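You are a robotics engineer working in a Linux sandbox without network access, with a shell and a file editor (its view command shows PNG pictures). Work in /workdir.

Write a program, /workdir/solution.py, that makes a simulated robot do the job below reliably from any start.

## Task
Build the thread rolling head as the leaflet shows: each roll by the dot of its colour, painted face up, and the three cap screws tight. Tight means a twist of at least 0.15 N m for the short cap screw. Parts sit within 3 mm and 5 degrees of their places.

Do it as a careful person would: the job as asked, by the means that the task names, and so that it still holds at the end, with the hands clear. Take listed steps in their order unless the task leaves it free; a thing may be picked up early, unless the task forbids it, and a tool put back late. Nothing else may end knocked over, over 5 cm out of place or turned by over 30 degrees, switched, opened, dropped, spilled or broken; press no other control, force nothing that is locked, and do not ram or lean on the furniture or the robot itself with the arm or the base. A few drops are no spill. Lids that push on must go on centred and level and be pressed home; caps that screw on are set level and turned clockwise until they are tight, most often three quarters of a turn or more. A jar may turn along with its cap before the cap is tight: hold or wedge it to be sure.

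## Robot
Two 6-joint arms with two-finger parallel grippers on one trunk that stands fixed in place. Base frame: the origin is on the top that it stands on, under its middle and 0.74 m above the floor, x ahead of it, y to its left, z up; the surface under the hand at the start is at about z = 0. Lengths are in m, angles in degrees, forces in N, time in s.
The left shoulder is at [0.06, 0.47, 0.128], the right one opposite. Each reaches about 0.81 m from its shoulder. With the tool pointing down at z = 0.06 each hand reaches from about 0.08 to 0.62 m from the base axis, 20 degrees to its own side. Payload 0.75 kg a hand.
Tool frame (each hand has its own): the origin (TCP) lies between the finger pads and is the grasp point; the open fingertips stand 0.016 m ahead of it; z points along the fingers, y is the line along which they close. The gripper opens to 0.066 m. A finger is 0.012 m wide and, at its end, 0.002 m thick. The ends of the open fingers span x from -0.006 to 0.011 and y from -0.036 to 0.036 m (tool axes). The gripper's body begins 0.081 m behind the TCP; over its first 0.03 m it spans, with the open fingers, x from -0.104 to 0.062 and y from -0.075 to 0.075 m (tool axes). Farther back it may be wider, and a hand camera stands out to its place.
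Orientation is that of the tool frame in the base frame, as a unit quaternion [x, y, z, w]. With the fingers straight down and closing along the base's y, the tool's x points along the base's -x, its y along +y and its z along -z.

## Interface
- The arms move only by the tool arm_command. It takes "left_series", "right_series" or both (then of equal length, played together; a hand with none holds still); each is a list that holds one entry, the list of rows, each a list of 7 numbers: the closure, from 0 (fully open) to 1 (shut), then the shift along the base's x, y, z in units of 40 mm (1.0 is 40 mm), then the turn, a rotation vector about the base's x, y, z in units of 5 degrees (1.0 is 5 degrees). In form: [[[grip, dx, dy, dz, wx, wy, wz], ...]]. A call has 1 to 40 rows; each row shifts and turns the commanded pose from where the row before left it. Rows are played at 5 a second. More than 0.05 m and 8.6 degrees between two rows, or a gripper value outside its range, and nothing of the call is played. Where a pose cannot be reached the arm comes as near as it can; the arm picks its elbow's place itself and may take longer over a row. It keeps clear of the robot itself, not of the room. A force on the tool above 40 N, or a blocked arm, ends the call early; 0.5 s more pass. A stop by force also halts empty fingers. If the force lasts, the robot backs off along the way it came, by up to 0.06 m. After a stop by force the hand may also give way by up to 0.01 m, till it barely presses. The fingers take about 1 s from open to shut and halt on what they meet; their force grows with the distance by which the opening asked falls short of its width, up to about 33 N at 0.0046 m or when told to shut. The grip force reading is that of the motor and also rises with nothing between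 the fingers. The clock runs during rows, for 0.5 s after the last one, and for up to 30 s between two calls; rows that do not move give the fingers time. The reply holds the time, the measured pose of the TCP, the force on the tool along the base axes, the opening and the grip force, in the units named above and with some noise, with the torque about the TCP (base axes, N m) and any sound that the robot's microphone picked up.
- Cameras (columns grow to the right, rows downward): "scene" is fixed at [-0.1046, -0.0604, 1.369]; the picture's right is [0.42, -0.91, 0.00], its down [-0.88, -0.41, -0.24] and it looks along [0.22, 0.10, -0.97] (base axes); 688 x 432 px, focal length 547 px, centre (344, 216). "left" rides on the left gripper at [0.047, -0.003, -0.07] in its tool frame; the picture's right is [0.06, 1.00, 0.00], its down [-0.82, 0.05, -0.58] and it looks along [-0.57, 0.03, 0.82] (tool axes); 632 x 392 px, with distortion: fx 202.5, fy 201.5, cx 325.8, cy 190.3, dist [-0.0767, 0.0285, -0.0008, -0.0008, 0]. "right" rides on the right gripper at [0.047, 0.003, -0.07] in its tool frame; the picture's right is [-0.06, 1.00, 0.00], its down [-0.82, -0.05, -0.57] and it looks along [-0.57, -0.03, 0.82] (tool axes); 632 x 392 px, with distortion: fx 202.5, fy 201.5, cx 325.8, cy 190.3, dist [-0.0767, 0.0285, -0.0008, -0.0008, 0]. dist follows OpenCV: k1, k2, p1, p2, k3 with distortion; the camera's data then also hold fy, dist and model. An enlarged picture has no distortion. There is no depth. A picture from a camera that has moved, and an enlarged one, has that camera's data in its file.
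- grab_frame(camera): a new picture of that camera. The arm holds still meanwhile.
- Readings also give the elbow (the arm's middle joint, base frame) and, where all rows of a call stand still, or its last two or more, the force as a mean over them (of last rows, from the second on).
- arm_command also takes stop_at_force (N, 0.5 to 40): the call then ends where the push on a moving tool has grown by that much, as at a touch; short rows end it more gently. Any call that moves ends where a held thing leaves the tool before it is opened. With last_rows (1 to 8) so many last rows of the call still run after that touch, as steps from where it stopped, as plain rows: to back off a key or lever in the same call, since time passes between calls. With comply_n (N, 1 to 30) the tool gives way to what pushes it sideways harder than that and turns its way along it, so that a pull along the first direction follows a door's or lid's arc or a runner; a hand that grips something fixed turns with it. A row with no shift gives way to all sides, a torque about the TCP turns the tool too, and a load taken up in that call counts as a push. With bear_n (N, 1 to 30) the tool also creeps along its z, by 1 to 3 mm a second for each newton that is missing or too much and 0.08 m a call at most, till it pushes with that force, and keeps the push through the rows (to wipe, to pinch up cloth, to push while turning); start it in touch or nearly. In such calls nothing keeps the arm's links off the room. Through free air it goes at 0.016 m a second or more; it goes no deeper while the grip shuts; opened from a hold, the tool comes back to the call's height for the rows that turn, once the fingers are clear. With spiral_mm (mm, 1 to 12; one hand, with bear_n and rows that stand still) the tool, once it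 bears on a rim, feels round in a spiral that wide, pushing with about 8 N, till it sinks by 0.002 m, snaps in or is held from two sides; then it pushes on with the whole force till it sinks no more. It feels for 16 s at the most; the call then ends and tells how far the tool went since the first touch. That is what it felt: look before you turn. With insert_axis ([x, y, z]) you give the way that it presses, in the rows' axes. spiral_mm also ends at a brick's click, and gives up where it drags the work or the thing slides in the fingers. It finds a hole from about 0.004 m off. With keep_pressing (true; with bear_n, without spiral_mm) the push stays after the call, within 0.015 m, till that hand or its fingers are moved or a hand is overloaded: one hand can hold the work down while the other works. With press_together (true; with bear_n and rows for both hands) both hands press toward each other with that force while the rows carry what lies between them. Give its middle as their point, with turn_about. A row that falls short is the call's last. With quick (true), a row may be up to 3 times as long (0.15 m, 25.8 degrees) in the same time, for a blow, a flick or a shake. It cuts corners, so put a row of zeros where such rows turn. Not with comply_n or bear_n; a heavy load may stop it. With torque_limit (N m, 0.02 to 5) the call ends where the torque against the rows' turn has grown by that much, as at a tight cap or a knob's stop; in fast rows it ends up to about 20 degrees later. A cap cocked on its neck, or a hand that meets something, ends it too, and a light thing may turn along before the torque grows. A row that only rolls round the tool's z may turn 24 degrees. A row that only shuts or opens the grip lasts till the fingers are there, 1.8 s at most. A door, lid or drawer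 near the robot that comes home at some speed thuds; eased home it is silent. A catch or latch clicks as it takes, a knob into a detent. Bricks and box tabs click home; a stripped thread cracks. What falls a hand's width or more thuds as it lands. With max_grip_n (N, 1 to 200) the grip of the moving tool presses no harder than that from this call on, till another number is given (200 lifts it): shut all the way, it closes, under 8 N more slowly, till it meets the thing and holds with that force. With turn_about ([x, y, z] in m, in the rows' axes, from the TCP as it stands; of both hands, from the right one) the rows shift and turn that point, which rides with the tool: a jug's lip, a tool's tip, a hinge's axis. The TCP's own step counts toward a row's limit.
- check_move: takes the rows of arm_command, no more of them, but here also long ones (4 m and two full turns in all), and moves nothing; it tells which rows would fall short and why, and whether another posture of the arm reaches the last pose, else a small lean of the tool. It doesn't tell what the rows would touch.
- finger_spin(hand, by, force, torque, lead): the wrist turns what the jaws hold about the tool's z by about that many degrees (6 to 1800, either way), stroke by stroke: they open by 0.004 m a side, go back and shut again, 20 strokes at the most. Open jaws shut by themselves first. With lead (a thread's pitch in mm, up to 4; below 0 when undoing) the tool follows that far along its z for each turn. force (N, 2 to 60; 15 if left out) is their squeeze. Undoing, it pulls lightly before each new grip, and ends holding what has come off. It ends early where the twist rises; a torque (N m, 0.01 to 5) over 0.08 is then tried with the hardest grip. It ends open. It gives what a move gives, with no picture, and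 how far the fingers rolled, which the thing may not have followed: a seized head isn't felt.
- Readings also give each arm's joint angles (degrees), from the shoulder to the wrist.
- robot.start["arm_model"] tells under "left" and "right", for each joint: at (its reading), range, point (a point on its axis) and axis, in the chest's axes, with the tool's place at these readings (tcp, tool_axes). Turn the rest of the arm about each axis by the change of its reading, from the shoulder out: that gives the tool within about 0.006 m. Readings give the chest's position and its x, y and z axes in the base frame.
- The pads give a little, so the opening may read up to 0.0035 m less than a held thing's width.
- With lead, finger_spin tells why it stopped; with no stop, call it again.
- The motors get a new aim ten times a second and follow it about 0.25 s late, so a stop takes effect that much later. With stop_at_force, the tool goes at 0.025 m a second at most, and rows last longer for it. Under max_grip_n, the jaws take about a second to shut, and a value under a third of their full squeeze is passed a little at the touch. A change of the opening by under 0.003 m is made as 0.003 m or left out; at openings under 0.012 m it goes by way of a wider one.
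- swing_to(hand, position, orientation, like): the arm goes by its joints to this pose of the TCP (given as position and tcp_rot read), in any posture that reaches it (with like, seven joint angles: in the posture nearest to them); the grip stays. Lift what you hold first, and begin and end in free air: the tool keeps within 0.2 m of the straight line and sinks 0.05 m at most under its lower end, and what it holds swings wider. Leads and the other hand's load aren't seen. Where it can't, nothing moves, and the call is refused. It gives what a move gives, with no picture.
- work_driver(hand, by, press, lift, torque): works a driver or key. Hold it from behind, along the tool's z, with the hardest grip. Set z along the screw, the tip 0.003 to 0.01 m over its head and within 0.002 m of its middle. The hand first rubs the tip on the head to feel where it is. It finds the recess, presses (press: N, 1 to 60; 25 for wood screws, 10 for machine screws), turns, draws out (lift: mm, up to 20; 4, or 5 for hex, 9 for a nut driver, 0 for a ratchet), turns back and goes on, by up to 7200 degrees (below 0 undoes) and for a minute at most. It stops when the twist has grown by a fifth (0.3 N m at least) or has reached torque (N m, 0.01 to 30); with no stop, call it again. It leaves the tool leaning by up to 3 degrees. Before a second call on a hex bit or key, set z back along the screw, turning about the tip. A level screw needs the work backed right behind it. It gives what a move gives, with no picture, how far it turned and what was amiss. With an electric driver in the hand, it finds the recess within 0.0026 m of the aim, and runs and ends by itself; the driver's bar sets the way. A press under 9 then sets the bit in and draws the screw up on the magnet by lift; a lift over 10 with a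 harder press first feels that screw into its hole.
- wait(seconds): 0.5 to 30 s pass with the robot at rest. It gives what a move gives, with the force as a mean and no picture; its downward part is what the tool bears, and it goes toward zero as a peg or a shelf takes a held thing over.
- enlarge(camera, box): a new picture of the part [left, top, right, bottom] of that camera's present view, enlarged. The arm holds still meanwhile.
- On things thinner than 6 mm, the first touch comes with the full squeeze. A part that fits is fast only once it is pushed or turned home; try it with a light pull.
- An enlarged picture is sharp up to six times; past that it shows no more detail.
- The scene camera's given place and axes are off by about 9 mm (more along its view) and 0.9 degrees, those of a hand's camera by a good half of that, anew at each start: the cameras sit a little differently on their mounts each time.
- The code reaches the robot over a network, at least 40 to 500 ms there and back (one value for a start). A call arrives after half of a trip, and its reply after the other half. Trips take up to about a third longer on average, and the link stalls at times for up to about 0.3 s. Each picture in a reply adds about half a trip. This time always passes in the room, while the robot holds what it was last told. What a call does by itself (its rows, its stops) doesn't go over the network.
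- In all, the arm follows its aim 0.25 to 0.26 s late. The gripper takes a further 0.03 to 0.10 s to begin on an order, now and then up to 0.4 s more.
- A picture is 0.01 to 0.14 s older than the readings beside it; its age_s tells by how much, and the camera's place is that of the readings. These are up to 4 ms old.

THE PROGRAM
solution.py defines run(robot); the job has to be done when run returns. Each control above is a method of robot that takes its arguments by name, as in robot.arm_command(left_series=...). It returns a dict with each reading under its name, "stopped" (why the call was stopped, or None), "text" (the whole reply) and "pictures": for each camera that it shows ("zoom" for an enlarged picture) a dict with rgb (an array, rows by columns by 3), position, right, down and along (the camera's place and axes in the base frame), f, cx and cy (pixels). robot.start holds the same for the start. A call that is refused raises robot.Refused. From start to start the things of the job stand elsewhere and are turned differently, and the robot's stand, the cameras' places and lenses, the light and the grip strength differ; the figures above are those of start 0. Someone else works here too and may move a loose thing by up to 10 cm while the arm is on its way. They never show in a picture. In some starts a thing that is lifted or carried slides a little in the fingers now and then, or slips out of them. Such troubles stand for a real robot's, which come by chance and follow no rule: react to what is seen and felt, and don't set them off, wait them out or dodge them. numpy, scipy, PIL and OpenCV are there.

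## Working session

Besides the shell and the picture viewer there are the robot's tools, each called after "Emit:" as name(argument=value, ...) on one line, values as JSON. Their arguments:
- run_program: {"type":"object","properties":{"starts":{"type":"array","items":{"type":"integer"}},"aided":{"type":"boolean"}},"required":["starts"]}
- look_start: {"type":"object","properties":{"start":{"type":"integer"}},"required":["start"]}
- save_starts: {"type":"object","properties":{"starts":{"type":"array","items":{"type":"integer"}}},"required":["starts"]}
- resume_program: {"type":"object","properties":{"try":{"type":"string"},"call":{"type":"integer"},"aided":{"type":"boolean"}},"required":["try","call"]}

Start 0 reads:
time_s: 0.0
left_position: [0.3408, 0.0904, 0.2565]
left_tcp_rot: [0.002, 1.0, 0.007, -0.005]
left_ft_force: [-0.5, 0.2, -0.2]
left_torque: [0.04, 0.03, 0.01]
left_gripper_width: 0.0661
left_finger_force: 0.0
left_joint angles: [53.5, 26.9, 0.0, 46.1, 0.0, 108.0, 53.2]
left_elbow: [0.1721, 0.3181, 0.3689]
right_position: [0.2862, -0.2071, 0.2957]
right_tcp_rot: [-0.003, 1.0, -0.005, -0.004]
right_ft_force: [-0.8, -0.4, 0.0]
right_torque: [-0.02, -0.04, 0.02]
right_gripper_width: 0.0661
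right_finger_force: 0.1
right_joint angles: [49.3, -0.5, 0.0, 77.6, 0.0, 103.7, 49.0]
right_elbow: [0.0969, -0.4272, 0.4289]
chest position: [-0.0, -0.0001, 0.1281]
chest axes: [[1.0, 0.0004, 0.0], [-0.0004, 1.0, 0.0], [0.0, 0.0, 1.0]]
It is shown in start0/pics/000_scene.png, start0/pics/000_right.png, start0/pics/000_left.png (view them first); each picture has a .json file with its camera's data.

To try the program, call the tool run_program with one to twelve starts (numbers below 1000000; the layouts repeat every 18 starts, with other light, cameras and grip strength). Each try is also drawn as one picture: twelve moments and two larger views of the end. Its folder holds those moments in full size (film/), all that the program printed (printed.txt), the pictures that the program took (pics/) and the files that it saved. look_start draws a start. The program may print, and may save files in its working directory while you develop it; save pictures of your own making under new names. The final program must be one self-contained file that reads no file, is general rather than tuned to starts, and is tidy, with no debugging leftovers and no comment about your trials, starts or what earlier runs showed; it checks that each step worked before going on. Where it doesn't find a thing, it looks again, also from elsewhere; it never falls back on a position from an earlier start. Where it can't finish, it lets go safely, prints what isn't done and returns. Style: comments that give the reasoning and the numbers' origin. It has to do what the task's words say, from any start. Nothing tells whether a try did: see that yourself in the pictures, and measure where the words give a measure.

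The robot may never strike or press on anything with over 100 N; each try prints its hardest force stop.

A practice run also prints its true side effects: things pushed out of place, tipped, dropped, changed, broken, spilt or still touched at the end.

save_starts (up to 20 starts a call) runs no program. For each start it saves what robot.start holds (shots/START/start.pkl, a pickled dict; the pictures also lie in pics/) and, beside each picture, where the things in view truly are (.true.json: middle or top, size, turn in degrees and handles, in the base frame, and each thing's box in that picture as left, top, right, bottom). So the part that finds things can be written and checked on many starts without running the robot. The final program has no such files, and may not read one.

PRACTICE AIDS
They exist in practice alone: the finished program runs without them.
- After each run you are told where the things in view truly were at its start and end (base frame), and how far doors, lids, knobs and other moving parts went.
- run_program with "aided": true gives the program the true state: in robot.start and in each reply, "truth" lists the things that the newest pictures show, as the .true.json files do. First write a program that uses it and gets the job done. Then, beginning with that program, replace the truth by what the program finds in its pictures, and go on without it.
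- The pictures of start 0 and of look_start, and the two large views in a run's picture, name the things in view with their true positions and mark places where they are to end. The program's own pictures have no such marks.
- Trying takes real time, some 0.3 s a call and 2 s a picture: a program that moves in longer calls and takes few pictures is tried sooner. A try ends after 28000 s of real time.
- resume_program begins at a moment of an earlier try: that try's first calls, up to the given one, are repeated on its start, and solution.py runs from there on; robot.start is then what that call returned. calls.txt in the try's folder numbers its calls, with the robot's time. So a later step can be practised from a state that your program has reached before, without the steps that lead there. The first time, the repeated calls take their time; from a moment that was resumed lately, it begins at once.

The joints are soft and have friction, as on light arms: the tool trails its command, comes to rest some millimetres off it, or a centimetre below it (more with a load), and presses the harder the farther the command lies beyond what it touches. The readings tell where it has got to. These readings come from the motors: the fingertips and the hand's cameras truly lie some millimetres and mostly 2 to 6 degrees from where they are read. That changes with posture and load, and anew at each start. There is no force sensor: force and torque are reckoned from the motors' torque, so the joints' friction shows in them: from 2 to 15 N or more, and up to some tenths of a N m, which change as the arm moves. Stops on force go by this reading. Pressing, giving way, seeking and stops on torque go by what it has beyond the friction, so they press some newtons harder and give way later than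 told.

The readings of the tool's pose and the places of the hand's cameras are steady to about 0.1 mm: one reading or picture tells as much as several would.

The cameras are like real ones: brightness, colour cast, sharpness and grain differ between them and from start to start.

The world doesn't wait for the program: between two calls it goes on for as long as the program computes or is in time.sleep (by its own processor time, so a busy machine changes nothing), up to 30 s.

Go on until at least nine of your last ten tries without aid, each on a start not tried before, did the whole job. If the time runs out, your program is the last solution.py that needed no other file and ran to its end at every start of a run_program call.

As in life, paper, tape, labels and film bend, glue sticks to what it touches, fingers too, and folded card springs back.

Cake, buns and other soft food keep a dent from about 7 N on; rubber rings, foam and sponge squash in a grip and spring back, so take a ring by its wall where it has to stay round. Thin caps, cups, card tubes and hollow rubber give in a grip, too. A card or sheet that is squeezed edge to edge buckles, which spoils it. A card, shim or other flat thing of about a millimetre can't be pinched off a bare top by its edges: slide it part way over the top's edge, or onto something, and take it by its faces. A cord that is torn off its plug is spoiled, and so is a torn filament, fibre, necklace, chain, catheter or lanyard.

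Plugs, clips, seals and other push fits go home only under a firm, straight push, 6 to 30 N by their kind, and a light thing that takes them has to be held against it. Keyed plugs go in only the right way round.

```bash
cd /workdir; ls -laR . | head -50; nproc; free -g; python3 -c "import cv2, scipy, numpy; print(cv2.__version__, scipy.__version__, numpy.__version__)"
```

```text
.:
total 16
drwxr-xr-x  4 agent agent 4096 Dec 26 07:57 .
drwxr-xr-x 22 root  root  4096 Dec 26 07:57 ..
drwxr-xr-x  2 agent agent 4096 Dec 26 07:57 pics
drwxr-xr-x  3 agent agent 4096 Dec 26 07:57 start0

./pics:
total 8
drwxr-xr-x 2 agent agent 4096 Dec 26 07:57 .
drwxr-xr-x 4 agent agent 4096 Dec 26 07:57 ..

./start0:
total 12
drwxr-xr-x 3 agent agent 4096 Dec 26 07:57 .
drwxr-xr-x 4 agent agent 4096 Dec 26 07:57 ..
drwxr-xr-x 2 agent agent 4096 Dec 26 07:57 pics

./start0/pics:
total 1176
drwxr-xr-x 2 agent agent   4096 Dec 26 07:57 .
drwxr-xr-x 3 agent agent   4096 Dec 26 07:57 ..
-rw-r--r-- 1 agent agent    277 Jan  1  1970 000_left.json
-rw-r--r-- 1 agent agent 318998 Jan  1  1970 000_left.png
-rw-r--r-- 1 agent agent    281 Jan  1  1970 000_right.json
-rw-r--r-- 1 agent agent 364314 Jan  1  1970 000_right.png
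-rw-r--r-- 1 agent agent    195 Jan  1  1970 000_scene.json
-rw-r--r-- 1 agent agent 497712 Jan  1  1970 000_scene.png
2
               total        used        free      shared  buff/cache   available
Mem:               3           0           3           0           0           3
Swap:              0           0           0
4.12.0 1.16.1 2.3.5
```

View /workdir/start0/pics/000_scene.png

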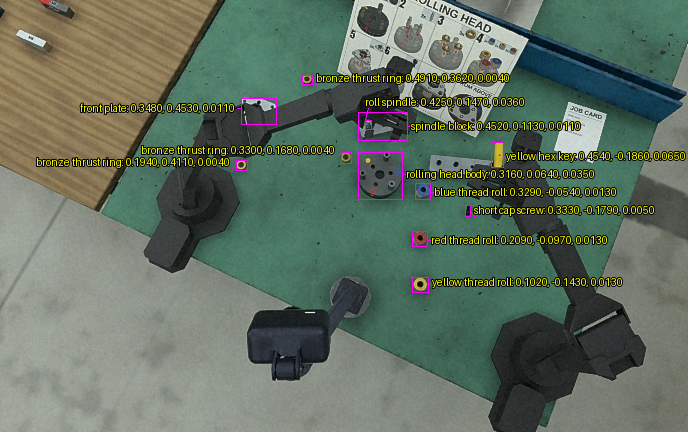

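View /workdir/start0/pics/000_right.png

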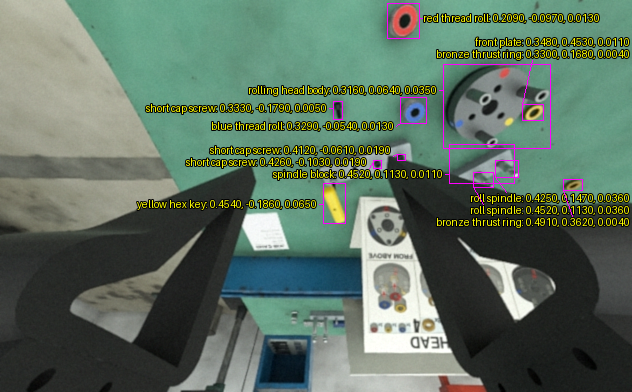

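View /workdir/start0/pics/000_left.png

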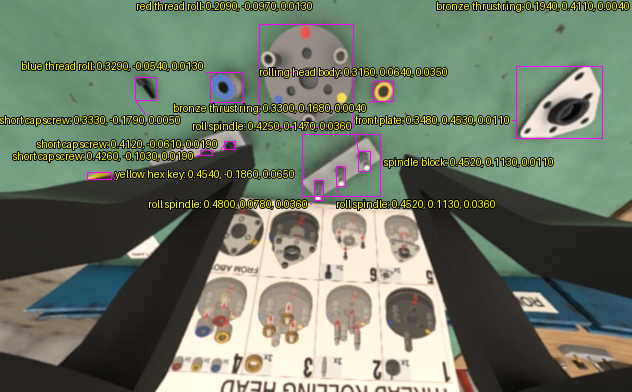

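Emit:
save_starts(starts=[0,1,2,3,4,5,6,7,8,9,10,11,12,13,14,15,16,17])

```text
shots/0: start.pkl, pics/000_scene.true.json, pics/000_right.true.json, pics/000_left.true.json
shots/1: start.pkl, pics/000_scene.true.json, pics/000_right.true.json, pics/000_left.true.json
shots/2: start.pkl, pics/000_scene.true.json, pics/000_right.true.json, pics/000_left.true.json
shots/3: start.pkl, pics/000_scene.true.json, pics/000_right.true.json, pics/000_left.true.json
shots/4: start.pkl, pics/000_scene.true.json, pics/000_right.true.json, pics/000_left.true.json
shots/5: start.pkl, pics/000_scene.true.json, pics/000_right.true.json, pics/000_left.true.json
shots/6: start.pkl, pics/000_scene.true.json, pics/000_right.true.json, pics/000_left.true.json
shots/7: start.pkl, pics/000_scene.true.json, pics/000_right.true.json, pics/000_left.true.json
shots/8: start.pkl, pics/000_scene.true.json, pics/000_right.true.json, pics/000_left.true.json
shots/9: start.pkl, pics/000_scene.true.json, pics/000_right.true.json, pics/000_left.true.json
shots/10: start.pkl, pics/000_scene.true.json, pics/000_right.true.json, pics/000_left.true.json
shots/11: start.pkl, pics/000_scene.true.json, pics/000_right.true.json, pics/000_left.true.json
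shots/12: start.pkl, pics/000_scene.true.json, pics/000_right.true.json, pics/000_left.true.json
shots/13: start.pkl, pics/000_scene.true.json, pics/000_right.true.json, pics/000_left.true.json
shots/14: start.pkl, pics/000_scene.true.json, pics/000_right.true.json, pics/000_left.true.json
shots/15: start.pkl, pics/000_scene.true.json, pics/000_right.true.json, pics/000_left.true.json
shots/16: start.pkl, pics/000_scene.true.json, pics/000_right.true.json, pics/000_left.true.json
shots/17: start.pkl, pics/000_scene.true.json, pics/000_right.true.json, pics/000_left.true.json
```

```bash
cd /workdir; cat start0/pics/*.json; ls -R shots | head -40; ls pics | head
```

```text
{"position": [0.2941, 0.0868, 0.327], "right": [-0.0556, 0.9983, 0.0149], "down": [0.8231, 0.0373, 0.5667], "along": [0.5652, 0.0438, -0.8238], "f": 202.5, "cx": 325.8, "cy": 190.3, "fy": 201.5, "dist": [-0.0767, 0.0285, -0.0008, -0.0008, 0], "model": "radial", "age_s": 0.028}{"position": [0.2393, -0.2043, 0.3649], "right": [0.0551, 0.9984, -0.0109], "down": [0.8227, -0.0392, 0.5671], "along": [0.5658, -0.0402, -0.8235], "f": 202.5, "cx": 325.8, "cy": 190.3, "fy": 201.5, "dist": [-0.0767, 0.0285, -0.0008, -0.0008, 0], "model": "radial", "age_s": 0.019}{"position": [-0.1046, -0.0604, 1.369], "right": [0.4237, -0.9058, 0.0], "down": [-0.8786, -0.411, -0.2432], "along": [0.2203, 0.1031, -0.97], "f": 547.1, "cx": 344.0, "cy": 216.0, "age_s": 0.03}shots:
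0
1
10
11
12
13
14
15
16
17
2
3
4
5
6
7
8
9

shots/0:
pics
start.pkl

shots/0/pics:
000_left.json
000_left.png
000_left.true.json
000_right.json
000_right.png
000_right.true.json
000_scene.json
000_scene.png
000_scene.true.json

shots/1:
pics
start.pkl

shots/1/pics:
```

```bash
cd /workdir; cat shots/0/pics/000_scene.true.json; echo; cat shots/0/pics/000_left.true.json; echo; python3 -c "
import pickle
s=pickle.load(open('shots/0/start.pkl','rb'))
for k,v in s.items():
    if k!='pictures': print(k,':',v)
for k,v in s['pictures'].items():
    print(k,{a:(b if a!='rgb' else b.shape) for a,b in v.items()})
"
```

```text
{"time_s": 0.0, "things": [{"name": "rolling head body", "centre": [0.316, 0.064, 0.035], "size": [0.112, 0.112, 0.069], "yaw": -87.0, "tilt": 0, "foot_top_z": [0.0, 0.069], "box": [358, 152, 402, 199]}, {"name": "roll spindle", "centre": [0.425, 0.147, 0.036], "size": [0.014, 0.014, 0.061], "yaw": -51.0, "tilt": 0, "foot_top_z": [0.005, 0.066], "box": [365, 120, 371, 129]}, {"name": "bronze thrust ring", "centre": [0.194, 0.411, 0.004], "size": [0.026, 0.025, 0.008], "yaw": -166.0, "tilt": 0, "foot_top_z": [0.0, 0.009], "box": [236, 160, 247, 170]}, {"name": "red thread roll", "centre": [0.209, -0.097, 0.013], "size": [0.036, 0.036, 0.026], "yaw": 80.0, "tilt": 0, "foot_top_z": [0.0, 0.026], "box": [412, 231, 427, 246]}, {"name": "roll spindle", "centre": [0.452, 0.113, 0.036], "size": [0.014, 0.014, 0.061], "yaw": -51.0, "tilt": 0, "foot_top_z": [0.005, 0.066]}, {"name": "bronze thrust ring", "centre": [0.491, 0.362, 0.004], "size": [0.026, 0.025, 0.008], "yaw": -26.0, "tilt": 0, "foot_top_z": [0.0, 0.009], "box": [302, 75, 312, 84]}, {"name": "yellow thread roll", "centre": [0.102, -0.143, 0.013], "size": [0.036, 0.036, 0.026], "yaw": 123.0, "tilt": 0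, "foot_top_z": [0.0, 0.026], "box": [412, 277, 428, 292]}, {"name": "roll spindle", "centre": [0.48, 0.078, 0.036], "size": [0.014, 0.014, 0.061], "yaw": -51.0, "tilt": 0, "foot_top_z": [0.005, 0.066]}, {"name": "bronze thrust ring", "centre": [0.33, 0.168, 0.004], "size": [0.026, 0.025, 0.008], "yaw": 162.0, "tilt": 0, "foot_top_z": [0.0, 0.009], "box": [341, 152, 351, 163]}, {"name": "blue thread roll", "centre": [0.329, -0.054, 0.013], "size": [0.036, 0.036, 0.026], "yaw": 168.0, "tilt": 0, "foot_top_z": [0.0, 0.026], "box": [415, 183, 430, 199]}, {"name": "front plate", "centre": [0.348, 0.453, 0.011], "size": [0.099, 0.096, 0.022], "yaw": -18.0, "tilt": 0, "foot_top_z": [0.0, 0.022], "box": [241, 98, 276, 124]}, {"name": "short cap screw", "centre": [0.412, -0.061, 0.019], "size": [0.013, 0.013, 0.028], "yaw": -71.0, "tilt": 0, "foot_top_z": [0.005, 0.033]}, {"name": "short cap screw", "centre": [0.426, -0.103, 0.019], "size": [0.013, 0.013, 0.028], "yaw": -71.0, "tilt": 0, "foot_top_z": [0.005, 0.033]}, {"name": "short cap screw", "centre": [0.333, -0.179, 0.005], "size": [0.013, 0.013, 0.028], "yaw": -47.0, "tilt": 81, "foot_top_z": [-0.005, 0.016], "box": [465, 205, 470, 216]}, {"name": "yellow hex key", "centre": [0.454, -0.186, 0.065], "size": [0.072, 0.018, 0.12], "yaw": 19.0, "tilt": 0, "foot_top_z": [0.005, 0.125], "handles": [[0.454, -0.186, 0.115]], "box": [491, 142, 503, 167]}, {"name": "spindle block", "centre": [0.452, 0.113, 0.011], "size": [0.132, 0.044, 0.022], "yaw": -51.0, "tilt": 0, "foot_top_z": [0.0, 0.022], "box": [358, 112, 407, 140]}]}
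{"time_s": 0.0, "things": [{"name": "rolling head body", "centre": [0.316, 0.064, 0.035], "size": [0.112, 0.112, 0.069], "yaw": -87.0, "tilt": 0, "foot_top_z": [0.0, 0.069], "box": [259, 24, 353, 127]}, {"name": "roll spindle", "centre": [0.425, 0.147, 0.036], "size": [0.014, 0.014, 0.061], "yaw": -51.0, "tilt": 0, "foot_top_z": [0.005, 0.066], "box": [358, 151, 370, 171]}, {"name": "bronze thrust ring", "centre": [0.194, 0.411, 0.004], "size": [0.026, 0.025, 0.008], "yaw": -166.0, "tilt": 0, "foot_top_z": [0.0, 0.009], "box": [633, -82, 701, -41]}, {"name": "red thread roll", "centre": [0.209, -0.097, 0.013], "size": [0.036, 0.036, 0.026], "yaw": 80.0, "tilt": 0, "foot_top_z": [0.0, 0.026], "box": [136, -41, 186, -9]}, {"name": "roll spindle", "centre": [0.452, 0.113, 0.036], "size": [0.014, 0.014, 0.061], "yaw": -51.0, "tilt": 0, "foot_top_z": [0.005, 0.066], "box": [336, 166, 345, 186]}, {"name": "bronze thrust ring", "centre": [0.491, 0.362, 0.004], "size": [0.026, 0.025, 0.008], "yaw": -26.0, "tilt": 0, "foot_top_z": [0.0, 0.009]}, {"name": "yellow thread roll", "centre": [0.102, -0.143, 0.013], "size": [0.036, 0.036, 0.026], "yaw": 123.0, "tilt": 0, "foot_top_z": [0.0, 0.026]}, {"name": "roll spindle", "centre": [0.48, 0.078, 0.036], "size": [0.014, 0.014, 0.061], "yaw": -51.0, "tilt": 0, "foot_top_z": [0.005, 0.066], "box": [314, 180, 323, 200]}, {"name": "bronze thrust ring", "centre": [0.33, 0.168, 0.004], "size": [0.026, 0.025, 0.008], "yaw": 162.0, "tilt": 0, "foot_top_z": [0.0, 0.009], "box": [373, 81, 393, 101]}, {"name": "blue thread roll", "centre": [0.329, -0.054, 0.013], "size": [0.036, 0.036, 0.026], "yaw": 168.0, "tilt": 0, "foot_top_z": [0.0, 0.026], "box": [210, 72, 243, 102]}, {"name": "front plate", "centre": [0.348, 0.453, 0.011], "size": [0.099,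 0.096, 0.022], "yaw": -18.0, "tilt": 0, "foot_top_z": [0.0, 0.022], "box": [516, 66, 602, 138]}, {"name": "short cap screw", "centre": [0.412, -0.061, 0.019], "size": [0.013, 0.013, 0.028], "yaw": -71.0, "tilt": 0, "foot_top_z": [0.005, 0.033], "box": [224, 141, 235, 149]}, {"name": "short cap screw", "centre": [0.426, -0.103, 0.019], "size": [0.013, 0.013, 0.028], "yaw": -71.0, "tilt": 0, "foot_top_z": [0.005, 0.033], "box": [200, 150, 212, 155]}, {"name": "short cap screw", "centre": [0.333, -0.179, 0.005], "size": [0.013, 0.013, 0.028], "yaw": -47.0, "tilt": 81, "foot_top_z": [-0.005, 0.016], "box": [135, 77, 156, 100]}, {"name": "yellow hex key", "centre": [0.454, -0.186, 0.065], "size": [0.072, 0.018, 0.12], "yaw": 19.0, "tilt": 0, "foot_top_z": [0.005, 0.125], "handles": [[0.454, -0.186, 0.115]], "box": [87, 172, 111, 179]}, {"name": "spindle block", "centre": [0.452, 0.113, 0.011], "size": [0.132, 0.044, 0.022], "yaw": -51.0, "tilt": 0, "foot_top_z": [0.0, 0.022], "box": [302, 134, 380, 196]}]}
stopped : None
text : time_s: 0.0
left_position: [0.3408, 0.0904, 0.2565]
left_tcp_rot: [0.002, 1.0, 0.007, -0.005]
left_ft_force: [-0.5, 0.2, -0.2]
left_torque: [0.04, 0.03, 0.01]
left_gripper_width: 0.0661
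left_finger_force: 0.0
left_joint angles: [53.5, 26.9, 0.0, 46.1, 0.0, 108.0, 53.2]
left_elbow: [0.1721, 0.3181, 0.3689]
right_position: [0.2862, -0.2071, 0.2957]
right_tcp_rot: [-0.003, 1.0, -0.005, -0.004]
right_ft_force: [-0.8, -0.4, 0.0]
right_torque: [-0.02, -0.04, 0.02]
right_gripper_width: 0.0661
right_finger_force: 0.1
right_joint angles: [49.3, -0.5, 0.0, 77.6, 0.0, 103.7, 49.0]
right_elbow: [0.0969, -0.4272, 0.4289]
chest position: [-0.0, -0.0001, 0.1281]
chest axes: [[1.0, 0.0004, 0.0], [-0.0004, 1.0, 0.0], [0.0, 0.0, 1.0]]
time_s : 0.0
left_position : [0.3408, 0.0904, 0.2565]
left_tcp_rot : [0.002, 1.0, 0.007, -0.005]
left_ft_force : [-0.5, 0.2, -0.2]
left_torque : [0.04, 0.03, 0.01]
left_gripper_width : 0.0661
left_finger_force : 0.0
left_joint angles : [53.5, 26.9, 0.0, 46.1, 0.0, 108.0, 53.2]
left_elbow : [0.1721, 0.3181, 0.3689]
right_position : [0.2862, -0.2071, 0.2957]
right_tcp_rot : [-0.003, 1.0, -0.005, -0.004]
right_ft_force : [-0.8, -0.4, 0.0]
right_torque : [-0.02, -0.04, 0.02]
right_gripper_width : 0.0661
right_finger_force : 0.1
right_joint angles : [49.3, -0.5, 0.0, 77.6, 0.0, 103.7, 49.0]
right_elbow : [0.0969, -0.4272, 0.4289]
chest position : [-0.0, -0.0001, 0.1281]
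chest axes : [[1.0, 0.0004, 0.0], [-0.0004, 1.0, 0.0], [0.0, 0.0, 1.0]]
arm_model : {'left': {'at': [53.51, 26.9, 0.0, 46.12, 0.0, 107.98, 53.23], 'range': [[-175.0, 175.0], [-104.0, 70.0], [0.0, 0.0], [2.0, 178.0], [-175.0, 175.0], [-105.0, 126.0], [-175.0, 175.0]], 'point': [[0.06, 0.47, -0.048], [0.06, 0.47, 0.0], [0.06, 0.47, 0.0], [0.1723, 0.3182, 0.2406], [0.2861, 0.1644, 0.299], [0.3429, 0.0875, 0.3282], [0.3418, 0.089, 0.2235]], 'axis': [[0.0, 0.0, -1.0], [0.804, 0.5947, 0.0], [0.0, 0.0, 0.0], [0.804, 0.5947, 0.0], [-0.5688, 0.7689, -0.2919], [0.804, 0.5947, -0.0001], [0.0105, -0.0141, 0.9998]], 'slides': [False, False, False, False, False, False, False], 'tcp': [0.3409, 0.0903, 0.1285], 'tool_axes': [[-0.9999, 0.0041, 0.0098], [0.0043, 0.9999, 0.0141], [-0.0097, 0.0141, -0.9999]]}, 'right': {'at': [49.26, -0.48, 0.0, 77.58, 0.05, 103.72, 48.97], 'range': [[-175.0, 175.0], [-104.0, 70.0], [0.0, 0.0], [2.0, 178.0], [-175.0, 175.0], [-105.0, 126.0], [-175.0, 175.0]], 'point': [[0.06, -0.47, -0.048], [0.06, -0.47, 0.0], [0.06, -0.47, 0.0], [0.0972, -0.4268, 0.3005], [0.2245, -0.2791, 0.3452], [0.2881, -0.2052, 0.3675], [0.287, -0.2063, 0.2627]], 'axis': [[0.0, 0.0, 1.0], [-0.7577, 0.6526, 0.0], [0.0, 0.0, 0.0], [-0.7577, 0.6526, 0.0], [0.6361, 0.7386, 0.2232], [-0.7578, 0.6525, 0.0008], [-0.01, -0.0104, -0.9999]], 'slides': [False, False, False, False, False, False, False], 'tcp': [0.2861, -0.2073, 0.1677], 'tool_axes': [[-0.9999, -0.0044, 0.0092], [-0.0045, 0.9999, -0.0103], [-0.0092, -0.0104, -0.9999]]}}
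scene {'position': array([-0.1046, -0.0604,  1.369 ]), 'right': array([ 0.4237, -0.9058,  0.    ]), 'down': array([-0.8786, -0.411 , -0.2432]), 'along': array([ 0.2203,  0.1031, -0.97  ]), 'f': 547.1, 'cx': 344.0, 'cy': 216.0, 'age_s': 0.03, 'rgb': (432, 688, 3)}
right {'position': array([ 0.2393, -0.2043,  0.3649]), 'right': array([ 0.0551,  0.9984, -0.0109]), 'down': array([ 0.8227, -0.0392,  0.5671]), 'along': array([ 0.5658, -0.0402, -0.8235]), 'f': 202.5, 'cx': 325.8, 'cy': 190.3, 'fy': 201.5, 'dist': array([-0.0767,  0.0285, -0.0008, -0.0008,  0.    ]), 'model': 'radial', 'age_s': 0.019, 'rgb': (392, 632, 3)}
left {'position': array([0.2941, 0.0868, 0.327 ]), 'right': array([-0.0556,  0.9983,  0.0149]), 'down': array([0.8231, 0.0373, 0.5667]), 'along': array([ 0.5652,  0.0438, -0.8238]), 'f': 202.5, 'cx': 325.8, 'cy': 190.3, 'fy': 201.5, 'dist': array([-0.0767,  0.0285, -0.0008, -0.0008,  0.    ]), 'model': 'radial', 'age_s': 0.028, 'rgb': (392, 632, 3)}
```

```bash
cd /workdir; mkdir -p v; python3 -c "
import cv2, numpy as np
for k in range(3):
    ims=[cv2.imread(f'shots/{i}/pics/000_scene.png') for i in range(6*k,6*k+6)]
    for i,im in enumerate(ims): cv2.putText(im,str(6*k+i),(5,25),0,1,(0,0,255),2)
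    cv2.imwrite(f'v/sc{k}.png',np.vstack([np.hstack(ims[j:j+2]) for j in (0,2,4)]))
"
```

```text
(no output)
```

View /workdir/v/sc0.png

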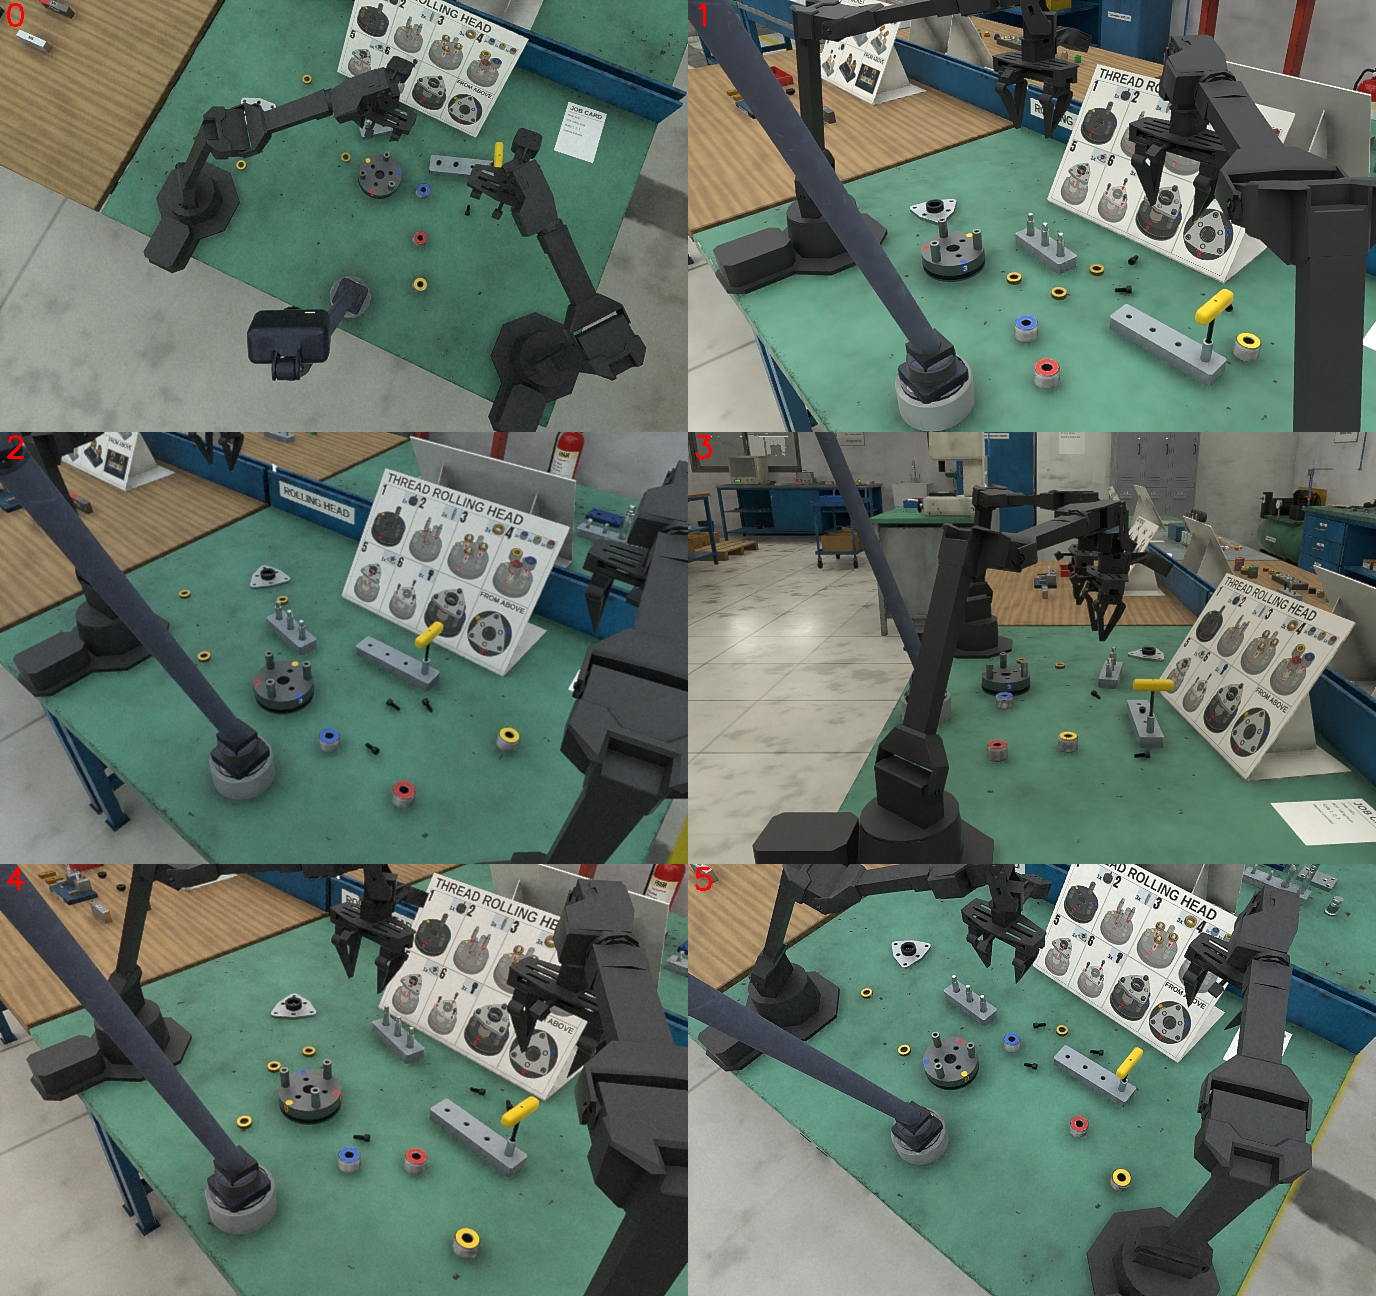

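View /workdir/v/sc1.png

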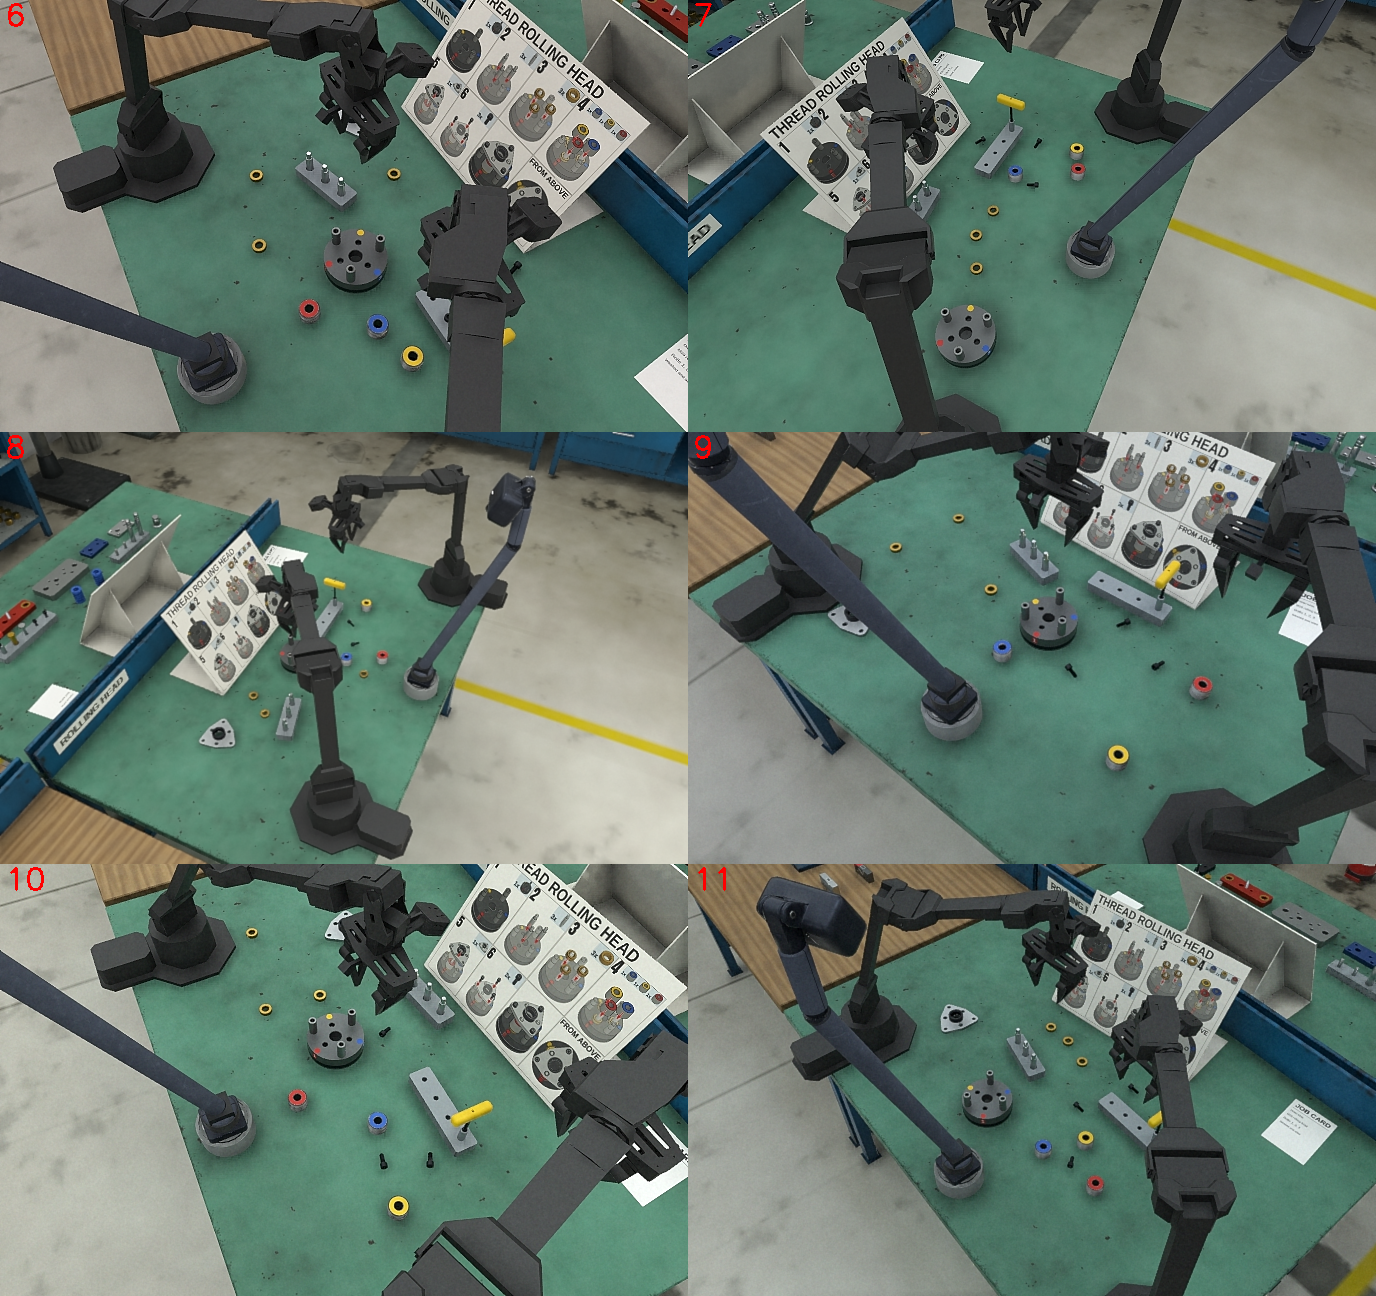

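View /workdir/v/sc2.png

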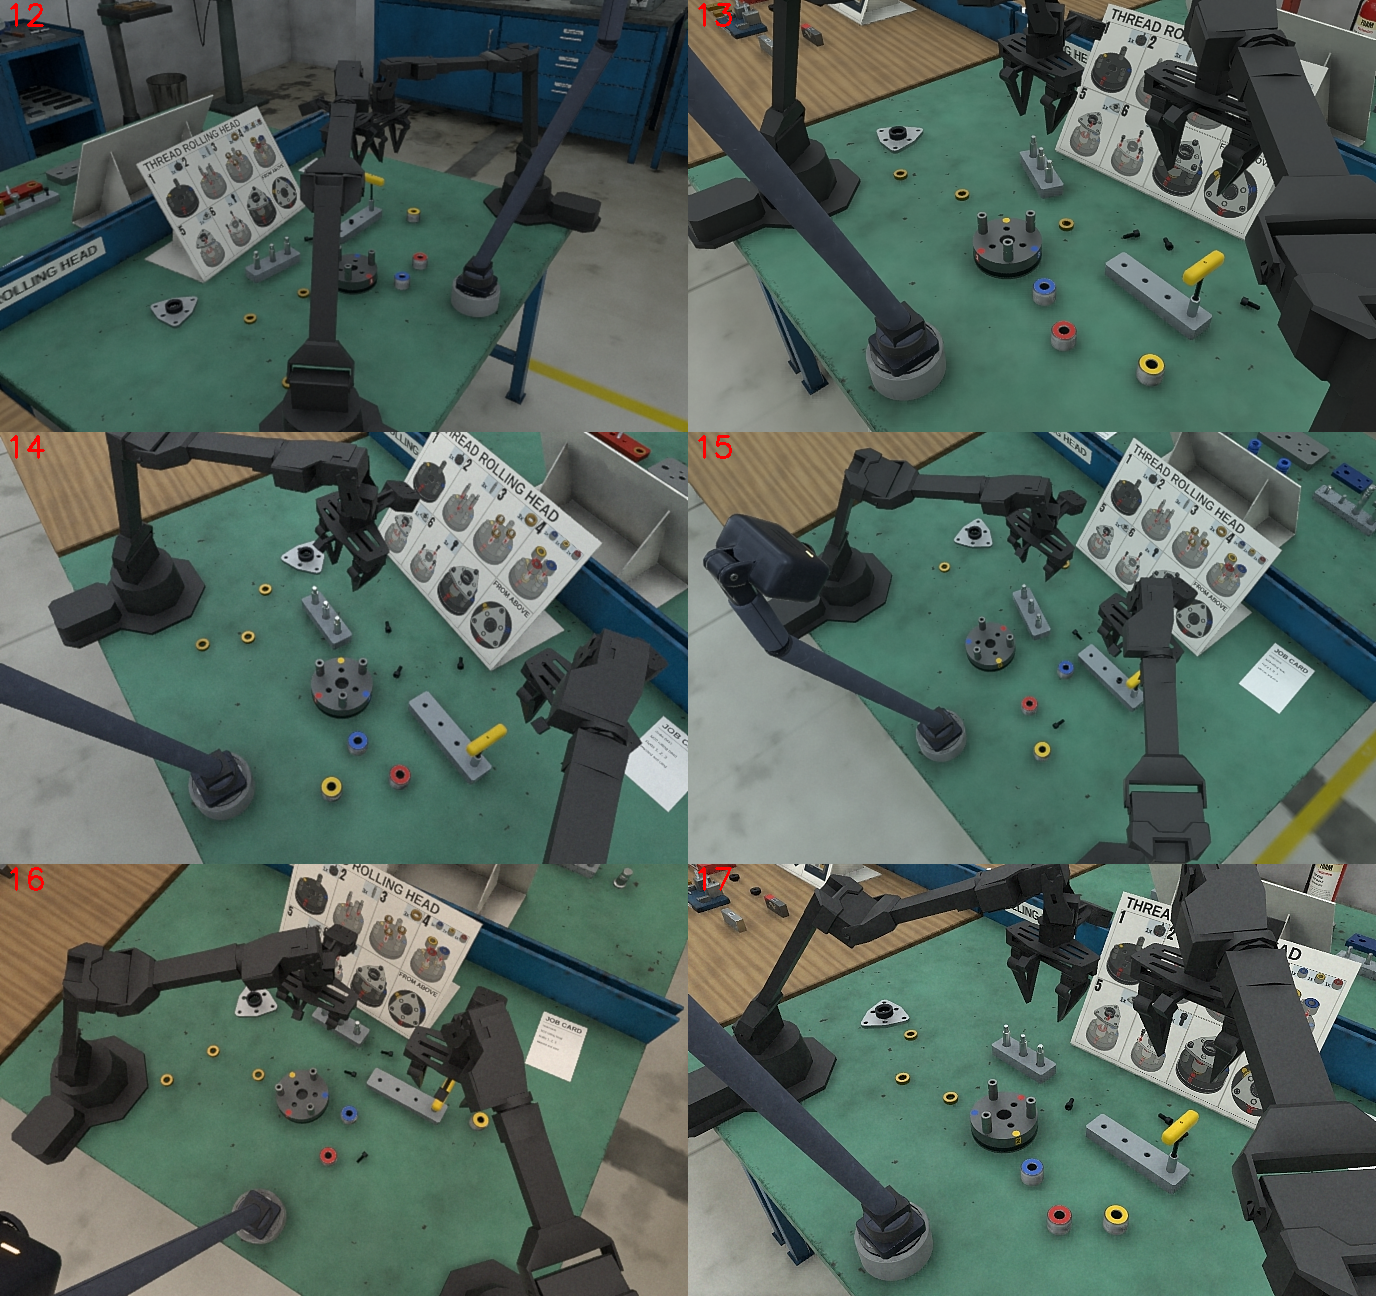

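```bash
cd /workdir; python3 -c "
import json,pickle
for i in range(18):
    T={}
    for c in ['scene','left','right']:
        for t in json.load(open(f'shots/{i}/pics/000_{c}.true.json'))['things']:
            T[(t['name'],tuple(t['centre']))]=t
    print('--',i)
    ab={'rolling head body':'BODY','roll spindle':'sp','bronze thrust ring':'ring','front plate':'PLATE','short cap screw':'scr','yellow hex key':'KEY','spindle block':'blk'}
    print('; '.join(f\"{ab.get(k[0],k[0].replace(' thread roll',''))} {t['centre'][0]:.3f},{t['centre'][1]:.3f} y{t['yaw']:.0f}\"+(f' T{t[\"tilt\"]}' if t['tilt'] else '') for k,t in sorted(T.items()) if k[0]!='roll spindle'))
"
```

```text
-- 0
blue 0.329,-0.054 y168; ring 0.194,0.411 y-166; ring 0.330,0.168 y162; ring 0.491,0.362 y-26; PLATE 0.348,0.453 y-18; red 0.209,-0.097 y80; BODY 0.316,0.064 y-87; scr 0.333,-0.179 y-47 T81; scr 0.412,-0.061 y-71; scr 0.426,-0.103 y-71; blk 0.452,0.113 y-51; KEY 0.454,-0.186 y19; yellow 0.102,-0.143 y123
-- 1
blue 0.174,0.020 y-128; ring 0.249,0.141 y20; ring 0.278,0.059 y90; ring 0.373,0.063 y-23; PLATE 0.275,0.428 y158; red 0.136,-0.070 y-174; BODY 0.201,0.254 y-133; screw block 0.308,-0.137 y-86; scr 0.364,-0.007 y132 T80; scr 0.446,0.040 y-40 T81; scr 0.460,-0.143 y-12 T81; KEY 0.313,-0.203 y4; yellow 0.387,-0.224 y101
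-- 2
blue 0.135,-0.066 y-24; ring 0.141,0.281 y177; ring 0.255,0.496 y-108; ring 0.385,0.301 y-57; PLATE 0.435,0.403 y-31; red 0.128,-0.227 y156; BODY 0.176,0.084 y-132; scr 0.174,-0.128 y80 T80; scr 0.279,-0.097 y-92 T80; scr 0.319,-0.146 y-58 T81; blk 0.308,0.197 y-102; KEY 0.373,-0.100 y1; yellow 0.333,-0.298 y-156
-- 3
blue 0.157,0.053 y-81; ring 0.184,0.268 y92; ring 0.190,0.339 y-133; ring 0.288,0.301 y-170; PLATE 0.534,0.382 y-150; red 0.154,-0.174 y-14; BODY 0.156,0.161 y-110; scr 0.359,0.101 y-62 T80; scr 0.410,-0.177 y176 T80; scr 0.436,-0.030 y-91; blk 0.406,0.220 y-104; KEY 0.435,-0.118 y-1; yellow 0.281,-0.141 y140
-- 4
blue 0.173,-0.046 y168; ring 0.100,0.145 y-99; ring 0.230,0.233 y-97; ring 0.310,0.226 y118; PLATE 0.389,0.364 y-159; red 0.250,-0.118 y-105; BODY 0.220,0.111 y35; scr 0.227,-0.017 y122 T80; scr 0.467,-0.073 y46 T81; scr 0.479,-0.135 y-14 T81; blk 0.466,0.132 y-102; KEY 0.365,-0.212 y-3; yellow 0.191,-0.268 y-162
-- 5
blue 0.282,0.005 y-125; ring 0.129,0.179 y148; ring 0.191,0.366 y0; ring 0.380,-0.057 y-176; PLATE 0.356,0.382 y-117; red 0.203,-0.224 y-139; BODY 0.161,0.070 y108; scr 0.263,-0.059 y49 T81; scr 0.362,-0.010 y-36 T80; scr 0.378,-0.151 y114 T80; blk 0.313,0.152 y-94; KEY 0.320,-0.246 y0; yellow 0.160,-0.345 y2
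-- 6
blue 0.264,-0.061 y-19; ring 0.155,0.181 y-17; ring 0.215,0.334 y-51; ring 0.458,0.205 y76; PLATE 0.467,0.382 y-70; red 0.177,0.017 y-100; BODY 0.292,0.064 y-99; screw block 0.370,-0.130 y-90; scr 0.370,-0.108 y-90; scr 0.427,-0.014 y-1 T81; scr 0.535,-0.080 y-107 T81; KEY 0.370,-0.196 y0; yellow 0.286,-0.134 y1
-- 7
blue 0.247,-0.127 y-80; ring 0.201,0.134 y175; ring 0.243,-0.012 y-11; ring 0.244,0.064 y-152; PLATE 0.333,0.275 y-44; red 0.115,-0.202 y-95; BODY 0.139,0.272 y140; scr 0.197,-0.121 y-39 T81; scr 0.247,-0.248 y29 T81; scr 0.383,-0.189 y0 T81; blk 0.389,0.070 y-83; KEY 0.320,-0.246 y0; yellow 0.144,-0.262 y93
-- 8
blue 0.239,0.000 y-63; ring 0.170,0.026 y-39; ring 0.367,0.278 y151; ring 0.429,0.236 y63; PLATE 0.446,0.388 y-162; red 0.142,-0.052 y137; BODY 0.375,0.054 y117; screw block 0.370,-0.130 y-90; scr 0.244,-0.078 y-128 T80; scr 0.293,-0.155 y155 T80; blk 0.294,0.268 y-74; KEY 0.370,-0.196 y0; yellow 0.278,-0.246 y97
-- 9
blue 0.154,0.018 y-98; ring 0.237,0.402 y147; ring 0.269,0.146 y-113; ring 0.401,0.362 y-9; PLATE 0.053,0.312 y-86; red 0.309,-0.315 y10; BODY 0.261,-0.010 y-81; scr 0.202,-0.109 y-166 T81; scr 0.314,-0.228 y-73 T81; scr 0.360,-0.121 y149 T80; blk 0.390,0.127 y-108; KEY 0.423,-0.161 y1; yellow 0.101,-0.270 y-14
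-- 10
blue 0.251,-0.105 y119; ring 0.160,0.231 y30; ring 0.209,0.451 y10; ring 0.277,0.217 y-98; PLATE 0.414,0.380 y-24; red 0.138,0.000 y-10; BODY 0.256,0.090 y-70; screw block 0.370,-0.130 y-90; scr 0.229,-0.171 y15 T81; scr 0.306,-0.204 y58 T80; scr 0.360,0.076 y82 T81; KEY 0.370,-0.196 y0; yellow 0.212,-0.259 y74
-- 11
blue 0.174,-0.060 y3; ring 0.409,0.077 y125; ring 0.425,0.212 y-22; ring 0.428,0.150 y122; PLATE 0.259,0.380 y-130; red 0.201,-0.193 y98; BODY 0.152,0.111 y-46; screw block 0.370,-0.130 y-90; scr 0.204,-0.117 y37 T80; scr 0.312,-0.020 y-29 T81; scr 0.449,-0.060 y-29 T81; KEY 0.370,-0.196 y0; yellow 0.259,-0.100 y-80
-- 12
blue 0.160,0.033 y80; ring 0.182,0.408 y22; ring 0.324,0.183 y11; ring 0.363,0.314 y72; PLATE 0.510,0.386 y51; red 0.164,-0.057 y27; BODY 0.265,0.076 y-99; screw block 0.385,-0.122 y-94; scr 0.387,-0.100 y-94; scr 0.448,-0.004 y-66 T81; scr 0.461,-0.156 y-143 T81; KEY 0.381,-0.188 y-4; yellow 0.281,-0.240 y-24
-- 13
blue 0.226,-0.024 y-75; ring 0.229,0.393 y-173; ring 0.281,0.263 y76; ring 0.368,0.075 y-85; PLATE 0.295,0.520 y21; red 0.189,-0.104 y158; BODY 0.244,0.086 y-97; scr 0.432,-0.018 y94 T81; scr 0.448,-0.241 y-10 T81; scr 0.462,-0.071 y-4 T81; blk 0.433,0.215 y-112; KEY 0.350,-0.201 y-2; yellow 0.237,-0.221 y57
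-- 14
blue 0.229,-0.056 y126; ring 0.092,0.289 y24; ring 0.176,0.256 y-154; ring 0.264,0.347 y-11; PLATE 0.386,0.374 y-180; red 0.254,-0.145 y-64; BODY 0.266,0.051 y-91; scr 0.380,0.028 y-27 T81; scr 0.426,0.126 y2 T81; scr 0.493,-0.022 y-12 T81; blk 0.328,0.204 y-92; KEY 0.370,-0.196 y0; yellow 0.148,-0.100 y147
-- 15
blue 0.305,-0.051 y-73; ring 0.274,0.362 y-119; ring 0.508,0.177 y-38; PLATE 0.402,0.400 y-49; red 0.186,-0.065 y-2; BODY 0.213,0.103 y104; screw block 0.370,-0.130 y-90; scr 0.209,-0.135 y-60 T81; scr 0.370,-0.152 y-90; scr 0.391,0.002 y-149 T81; blk 0.346,0.115 y-108; KEY 0.370,-0.196 y0; yellow 0.138,-0.161 y13
-- 16
blue 0.269,-0.045 y-77; ring 0.137,0.342 y47; ring 0.246,0.297 y-21; ring 0.249,0.176 y-135; PLATE 0.402,0.281 y-168; red 0.170,-0.054 y114; BODY 0.253,0.061 y-92; scr 0.205,-0.113 y-138 T81; scr 0.357,0.003 y156 T81; scr 0.442,-0.043 y44 T81; blk 0.448,0.081 y-93; KEY 0.370,-0.196 y0; yellow 0.398,-0.290 y-146
-- 17
blue 0.223,-0.044 y-124; ring 0.216,0.287 y-48; ring 0.245,0.184 y-121; ring 0.307,0.386 y88; PLATE 0.314,0.488 y-33; red 0.188,-0.134 y-5; BODY 0.265,0.064 y101; scr 0.385,0.023 y85 T81; scr 0.457,-0.161 y-64 T81; scr 0.471,-0.116 y21 T81; blk 0.409,0.166 y-88; KEY 0.370,-0.196 y0; yellow 0.245,-0.191 y-175
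```

```bash
cd /workdir; cat > solution.py <<'EOF'
import numpy as np
def run(robot):
    print([m for m in dir(robot) if not m.startswith('_')])
    for box in ([340,20,600,250],[370,50,490,150],[470,70,590,170],[345,110,465,210],[430,140,550,240],[230,200,340,290],[340,170,460,270],[240,130,330,220]):
        r=robot.enlarge(camera='scene',box=box)
        print(r['text'], {k:(v['rgb'].shape,v['f'],v['cx'],v['cy']) for k,v in r['pictures'].items()})
EOF
```

```text
(no output)
```

Emit:
run_program(starts=[2])

```text
start 2: the program ran to its end; ended at 1 s after 8 calls; force stops 0; side effects: none; picture: runs/002_start2/film.png
truly, at the start (base frame, m): rolling head body middle [0.176, 0.084, 0.035], turned -132.0 degrees; roll spindle middle [0.317, 0.24, 0.036], turned -102.0 degrees; bronze thrust ring middle [0.255, 0.496, 0.004], turned -108.0 degrees; red thread roll middle [0.128, -0.227, 0.013], turned 156.0 degrees; roll spindle middle [0.308, 0.197, 0.036], turned -102.0 degrees; bronze thrust ring middle [0.385, 0.301, 0.004], turned -57.0 degrees; yellow thread roll middle [0.333, -0.298, 0.013], turned -156.0 degrees; roll spindle middle [0.299, 0.154, 0.036], turned -102.0 degrees; bronze thrust ring middle [0.141, 0.281, 0.004], turned 177.0 degrees; blue thread roll middle [0.135, -0.066, 0.013], turned -24.0 degrees; front plate middle [0.435, 0.403, 0.011], turned -31.0 degrees; short cap screw middle [0.174, -0.128, 0.005], turned 80.0 degrees; short cap screw middle [0.279, -0.097, 0.005], turned -92.0 degrees; short cap screw middle [0.319, -0.146, 0.005], turned -58.0 degrees; yellow hex key middle [0.373, -0.1, 0.065], turned 1.0 degrees; spindle block middle [0.308, 0.197, 0.011], turned -102.0 degrees
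truly, at the end (base frame, m): rolling head body middle [0.176, 0.084, 0.035], turned -132.0 degrees; roll spindle middle [0.317, 0.24, 0.036], turned -102.0 degrees; bronze thrust ring middle [0.255, 0.496, 0.004], turned -108.0 degrees; red thread roll middle [0.128, -0.227, 0.013], turned 156.0 degrees; roll spindle middle [0.308, 0.197, 0.036], turned -102.0 degrees; bronze thrust ring middle [0.385, 0.301, 0.004], turned -57.0 degrees; yellow thread roll middle [0.333, -0.298, 0.013], turned -156.0 degrees; roll spindle middle [0.299, 0.154, 0.036], turned -102.0 degrees; bronze thrust ring middle [0.141, 0.281, 0.004], turned 177.0 degrees; blue thread roll middle [0.135, -0.066, 0.013], turned -24.0 degrees; front plate middle [0.435, 0.403, 0.011], turned -31.0 degrees; short cap screw middle [0.174, -0.128, 0.005], turned 80.0 degrees; short cap screw middle [0.279, -0.097, 0.005], turned -92.0 degrees; short cap screw middle [0.319, -0.146, 0.005], turned -58.0 degrees; yellow hex key middle [0.373, -0.1, 0.065], turned 1.0 degrees; spindle block middle [0.308, 0.197, 0.011], turned -102.0 degrees
['Refused', 'start']
1.88 times; it has an f, cx and cy of its own {'zoom': ((432, 688, 3), 1026.7, 107.3, 368.1)}
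4.32 times; it has an f, cx and cy of its own {'zoom': ((432, 688, 3), 2361.4, -27.5, 717.1)}
4.32 times; it has an f, cx and cy of its own {'zoom': ((432, 688, 3), 2361.4, -459.5, 630.7)}
4.32 times; it has an f, cx and cy of its own {'zoom': ((432, 688, 3), 2361.4, 80.5, 457.9)}
4.32 times; it has an f, cx and cy of its own {'zoom': ((432, 688, 3), 2361.4, -286.7, 328.3)}
4.80 times; it has an f, cx and cy of its own {'zoom': ((432, 688, 3), 2623.8, 627.2, 76.8)}
4.32 times; it has an f, cx and cy of its own {'zoom': ((432, 688, 3), 2361.4, 102.1, 198.7)}
4.80 times; it has an f, cx and cy of its own {'zoom': ((432, 688, 3), 2623.8, 627.2, 412.8)}
```

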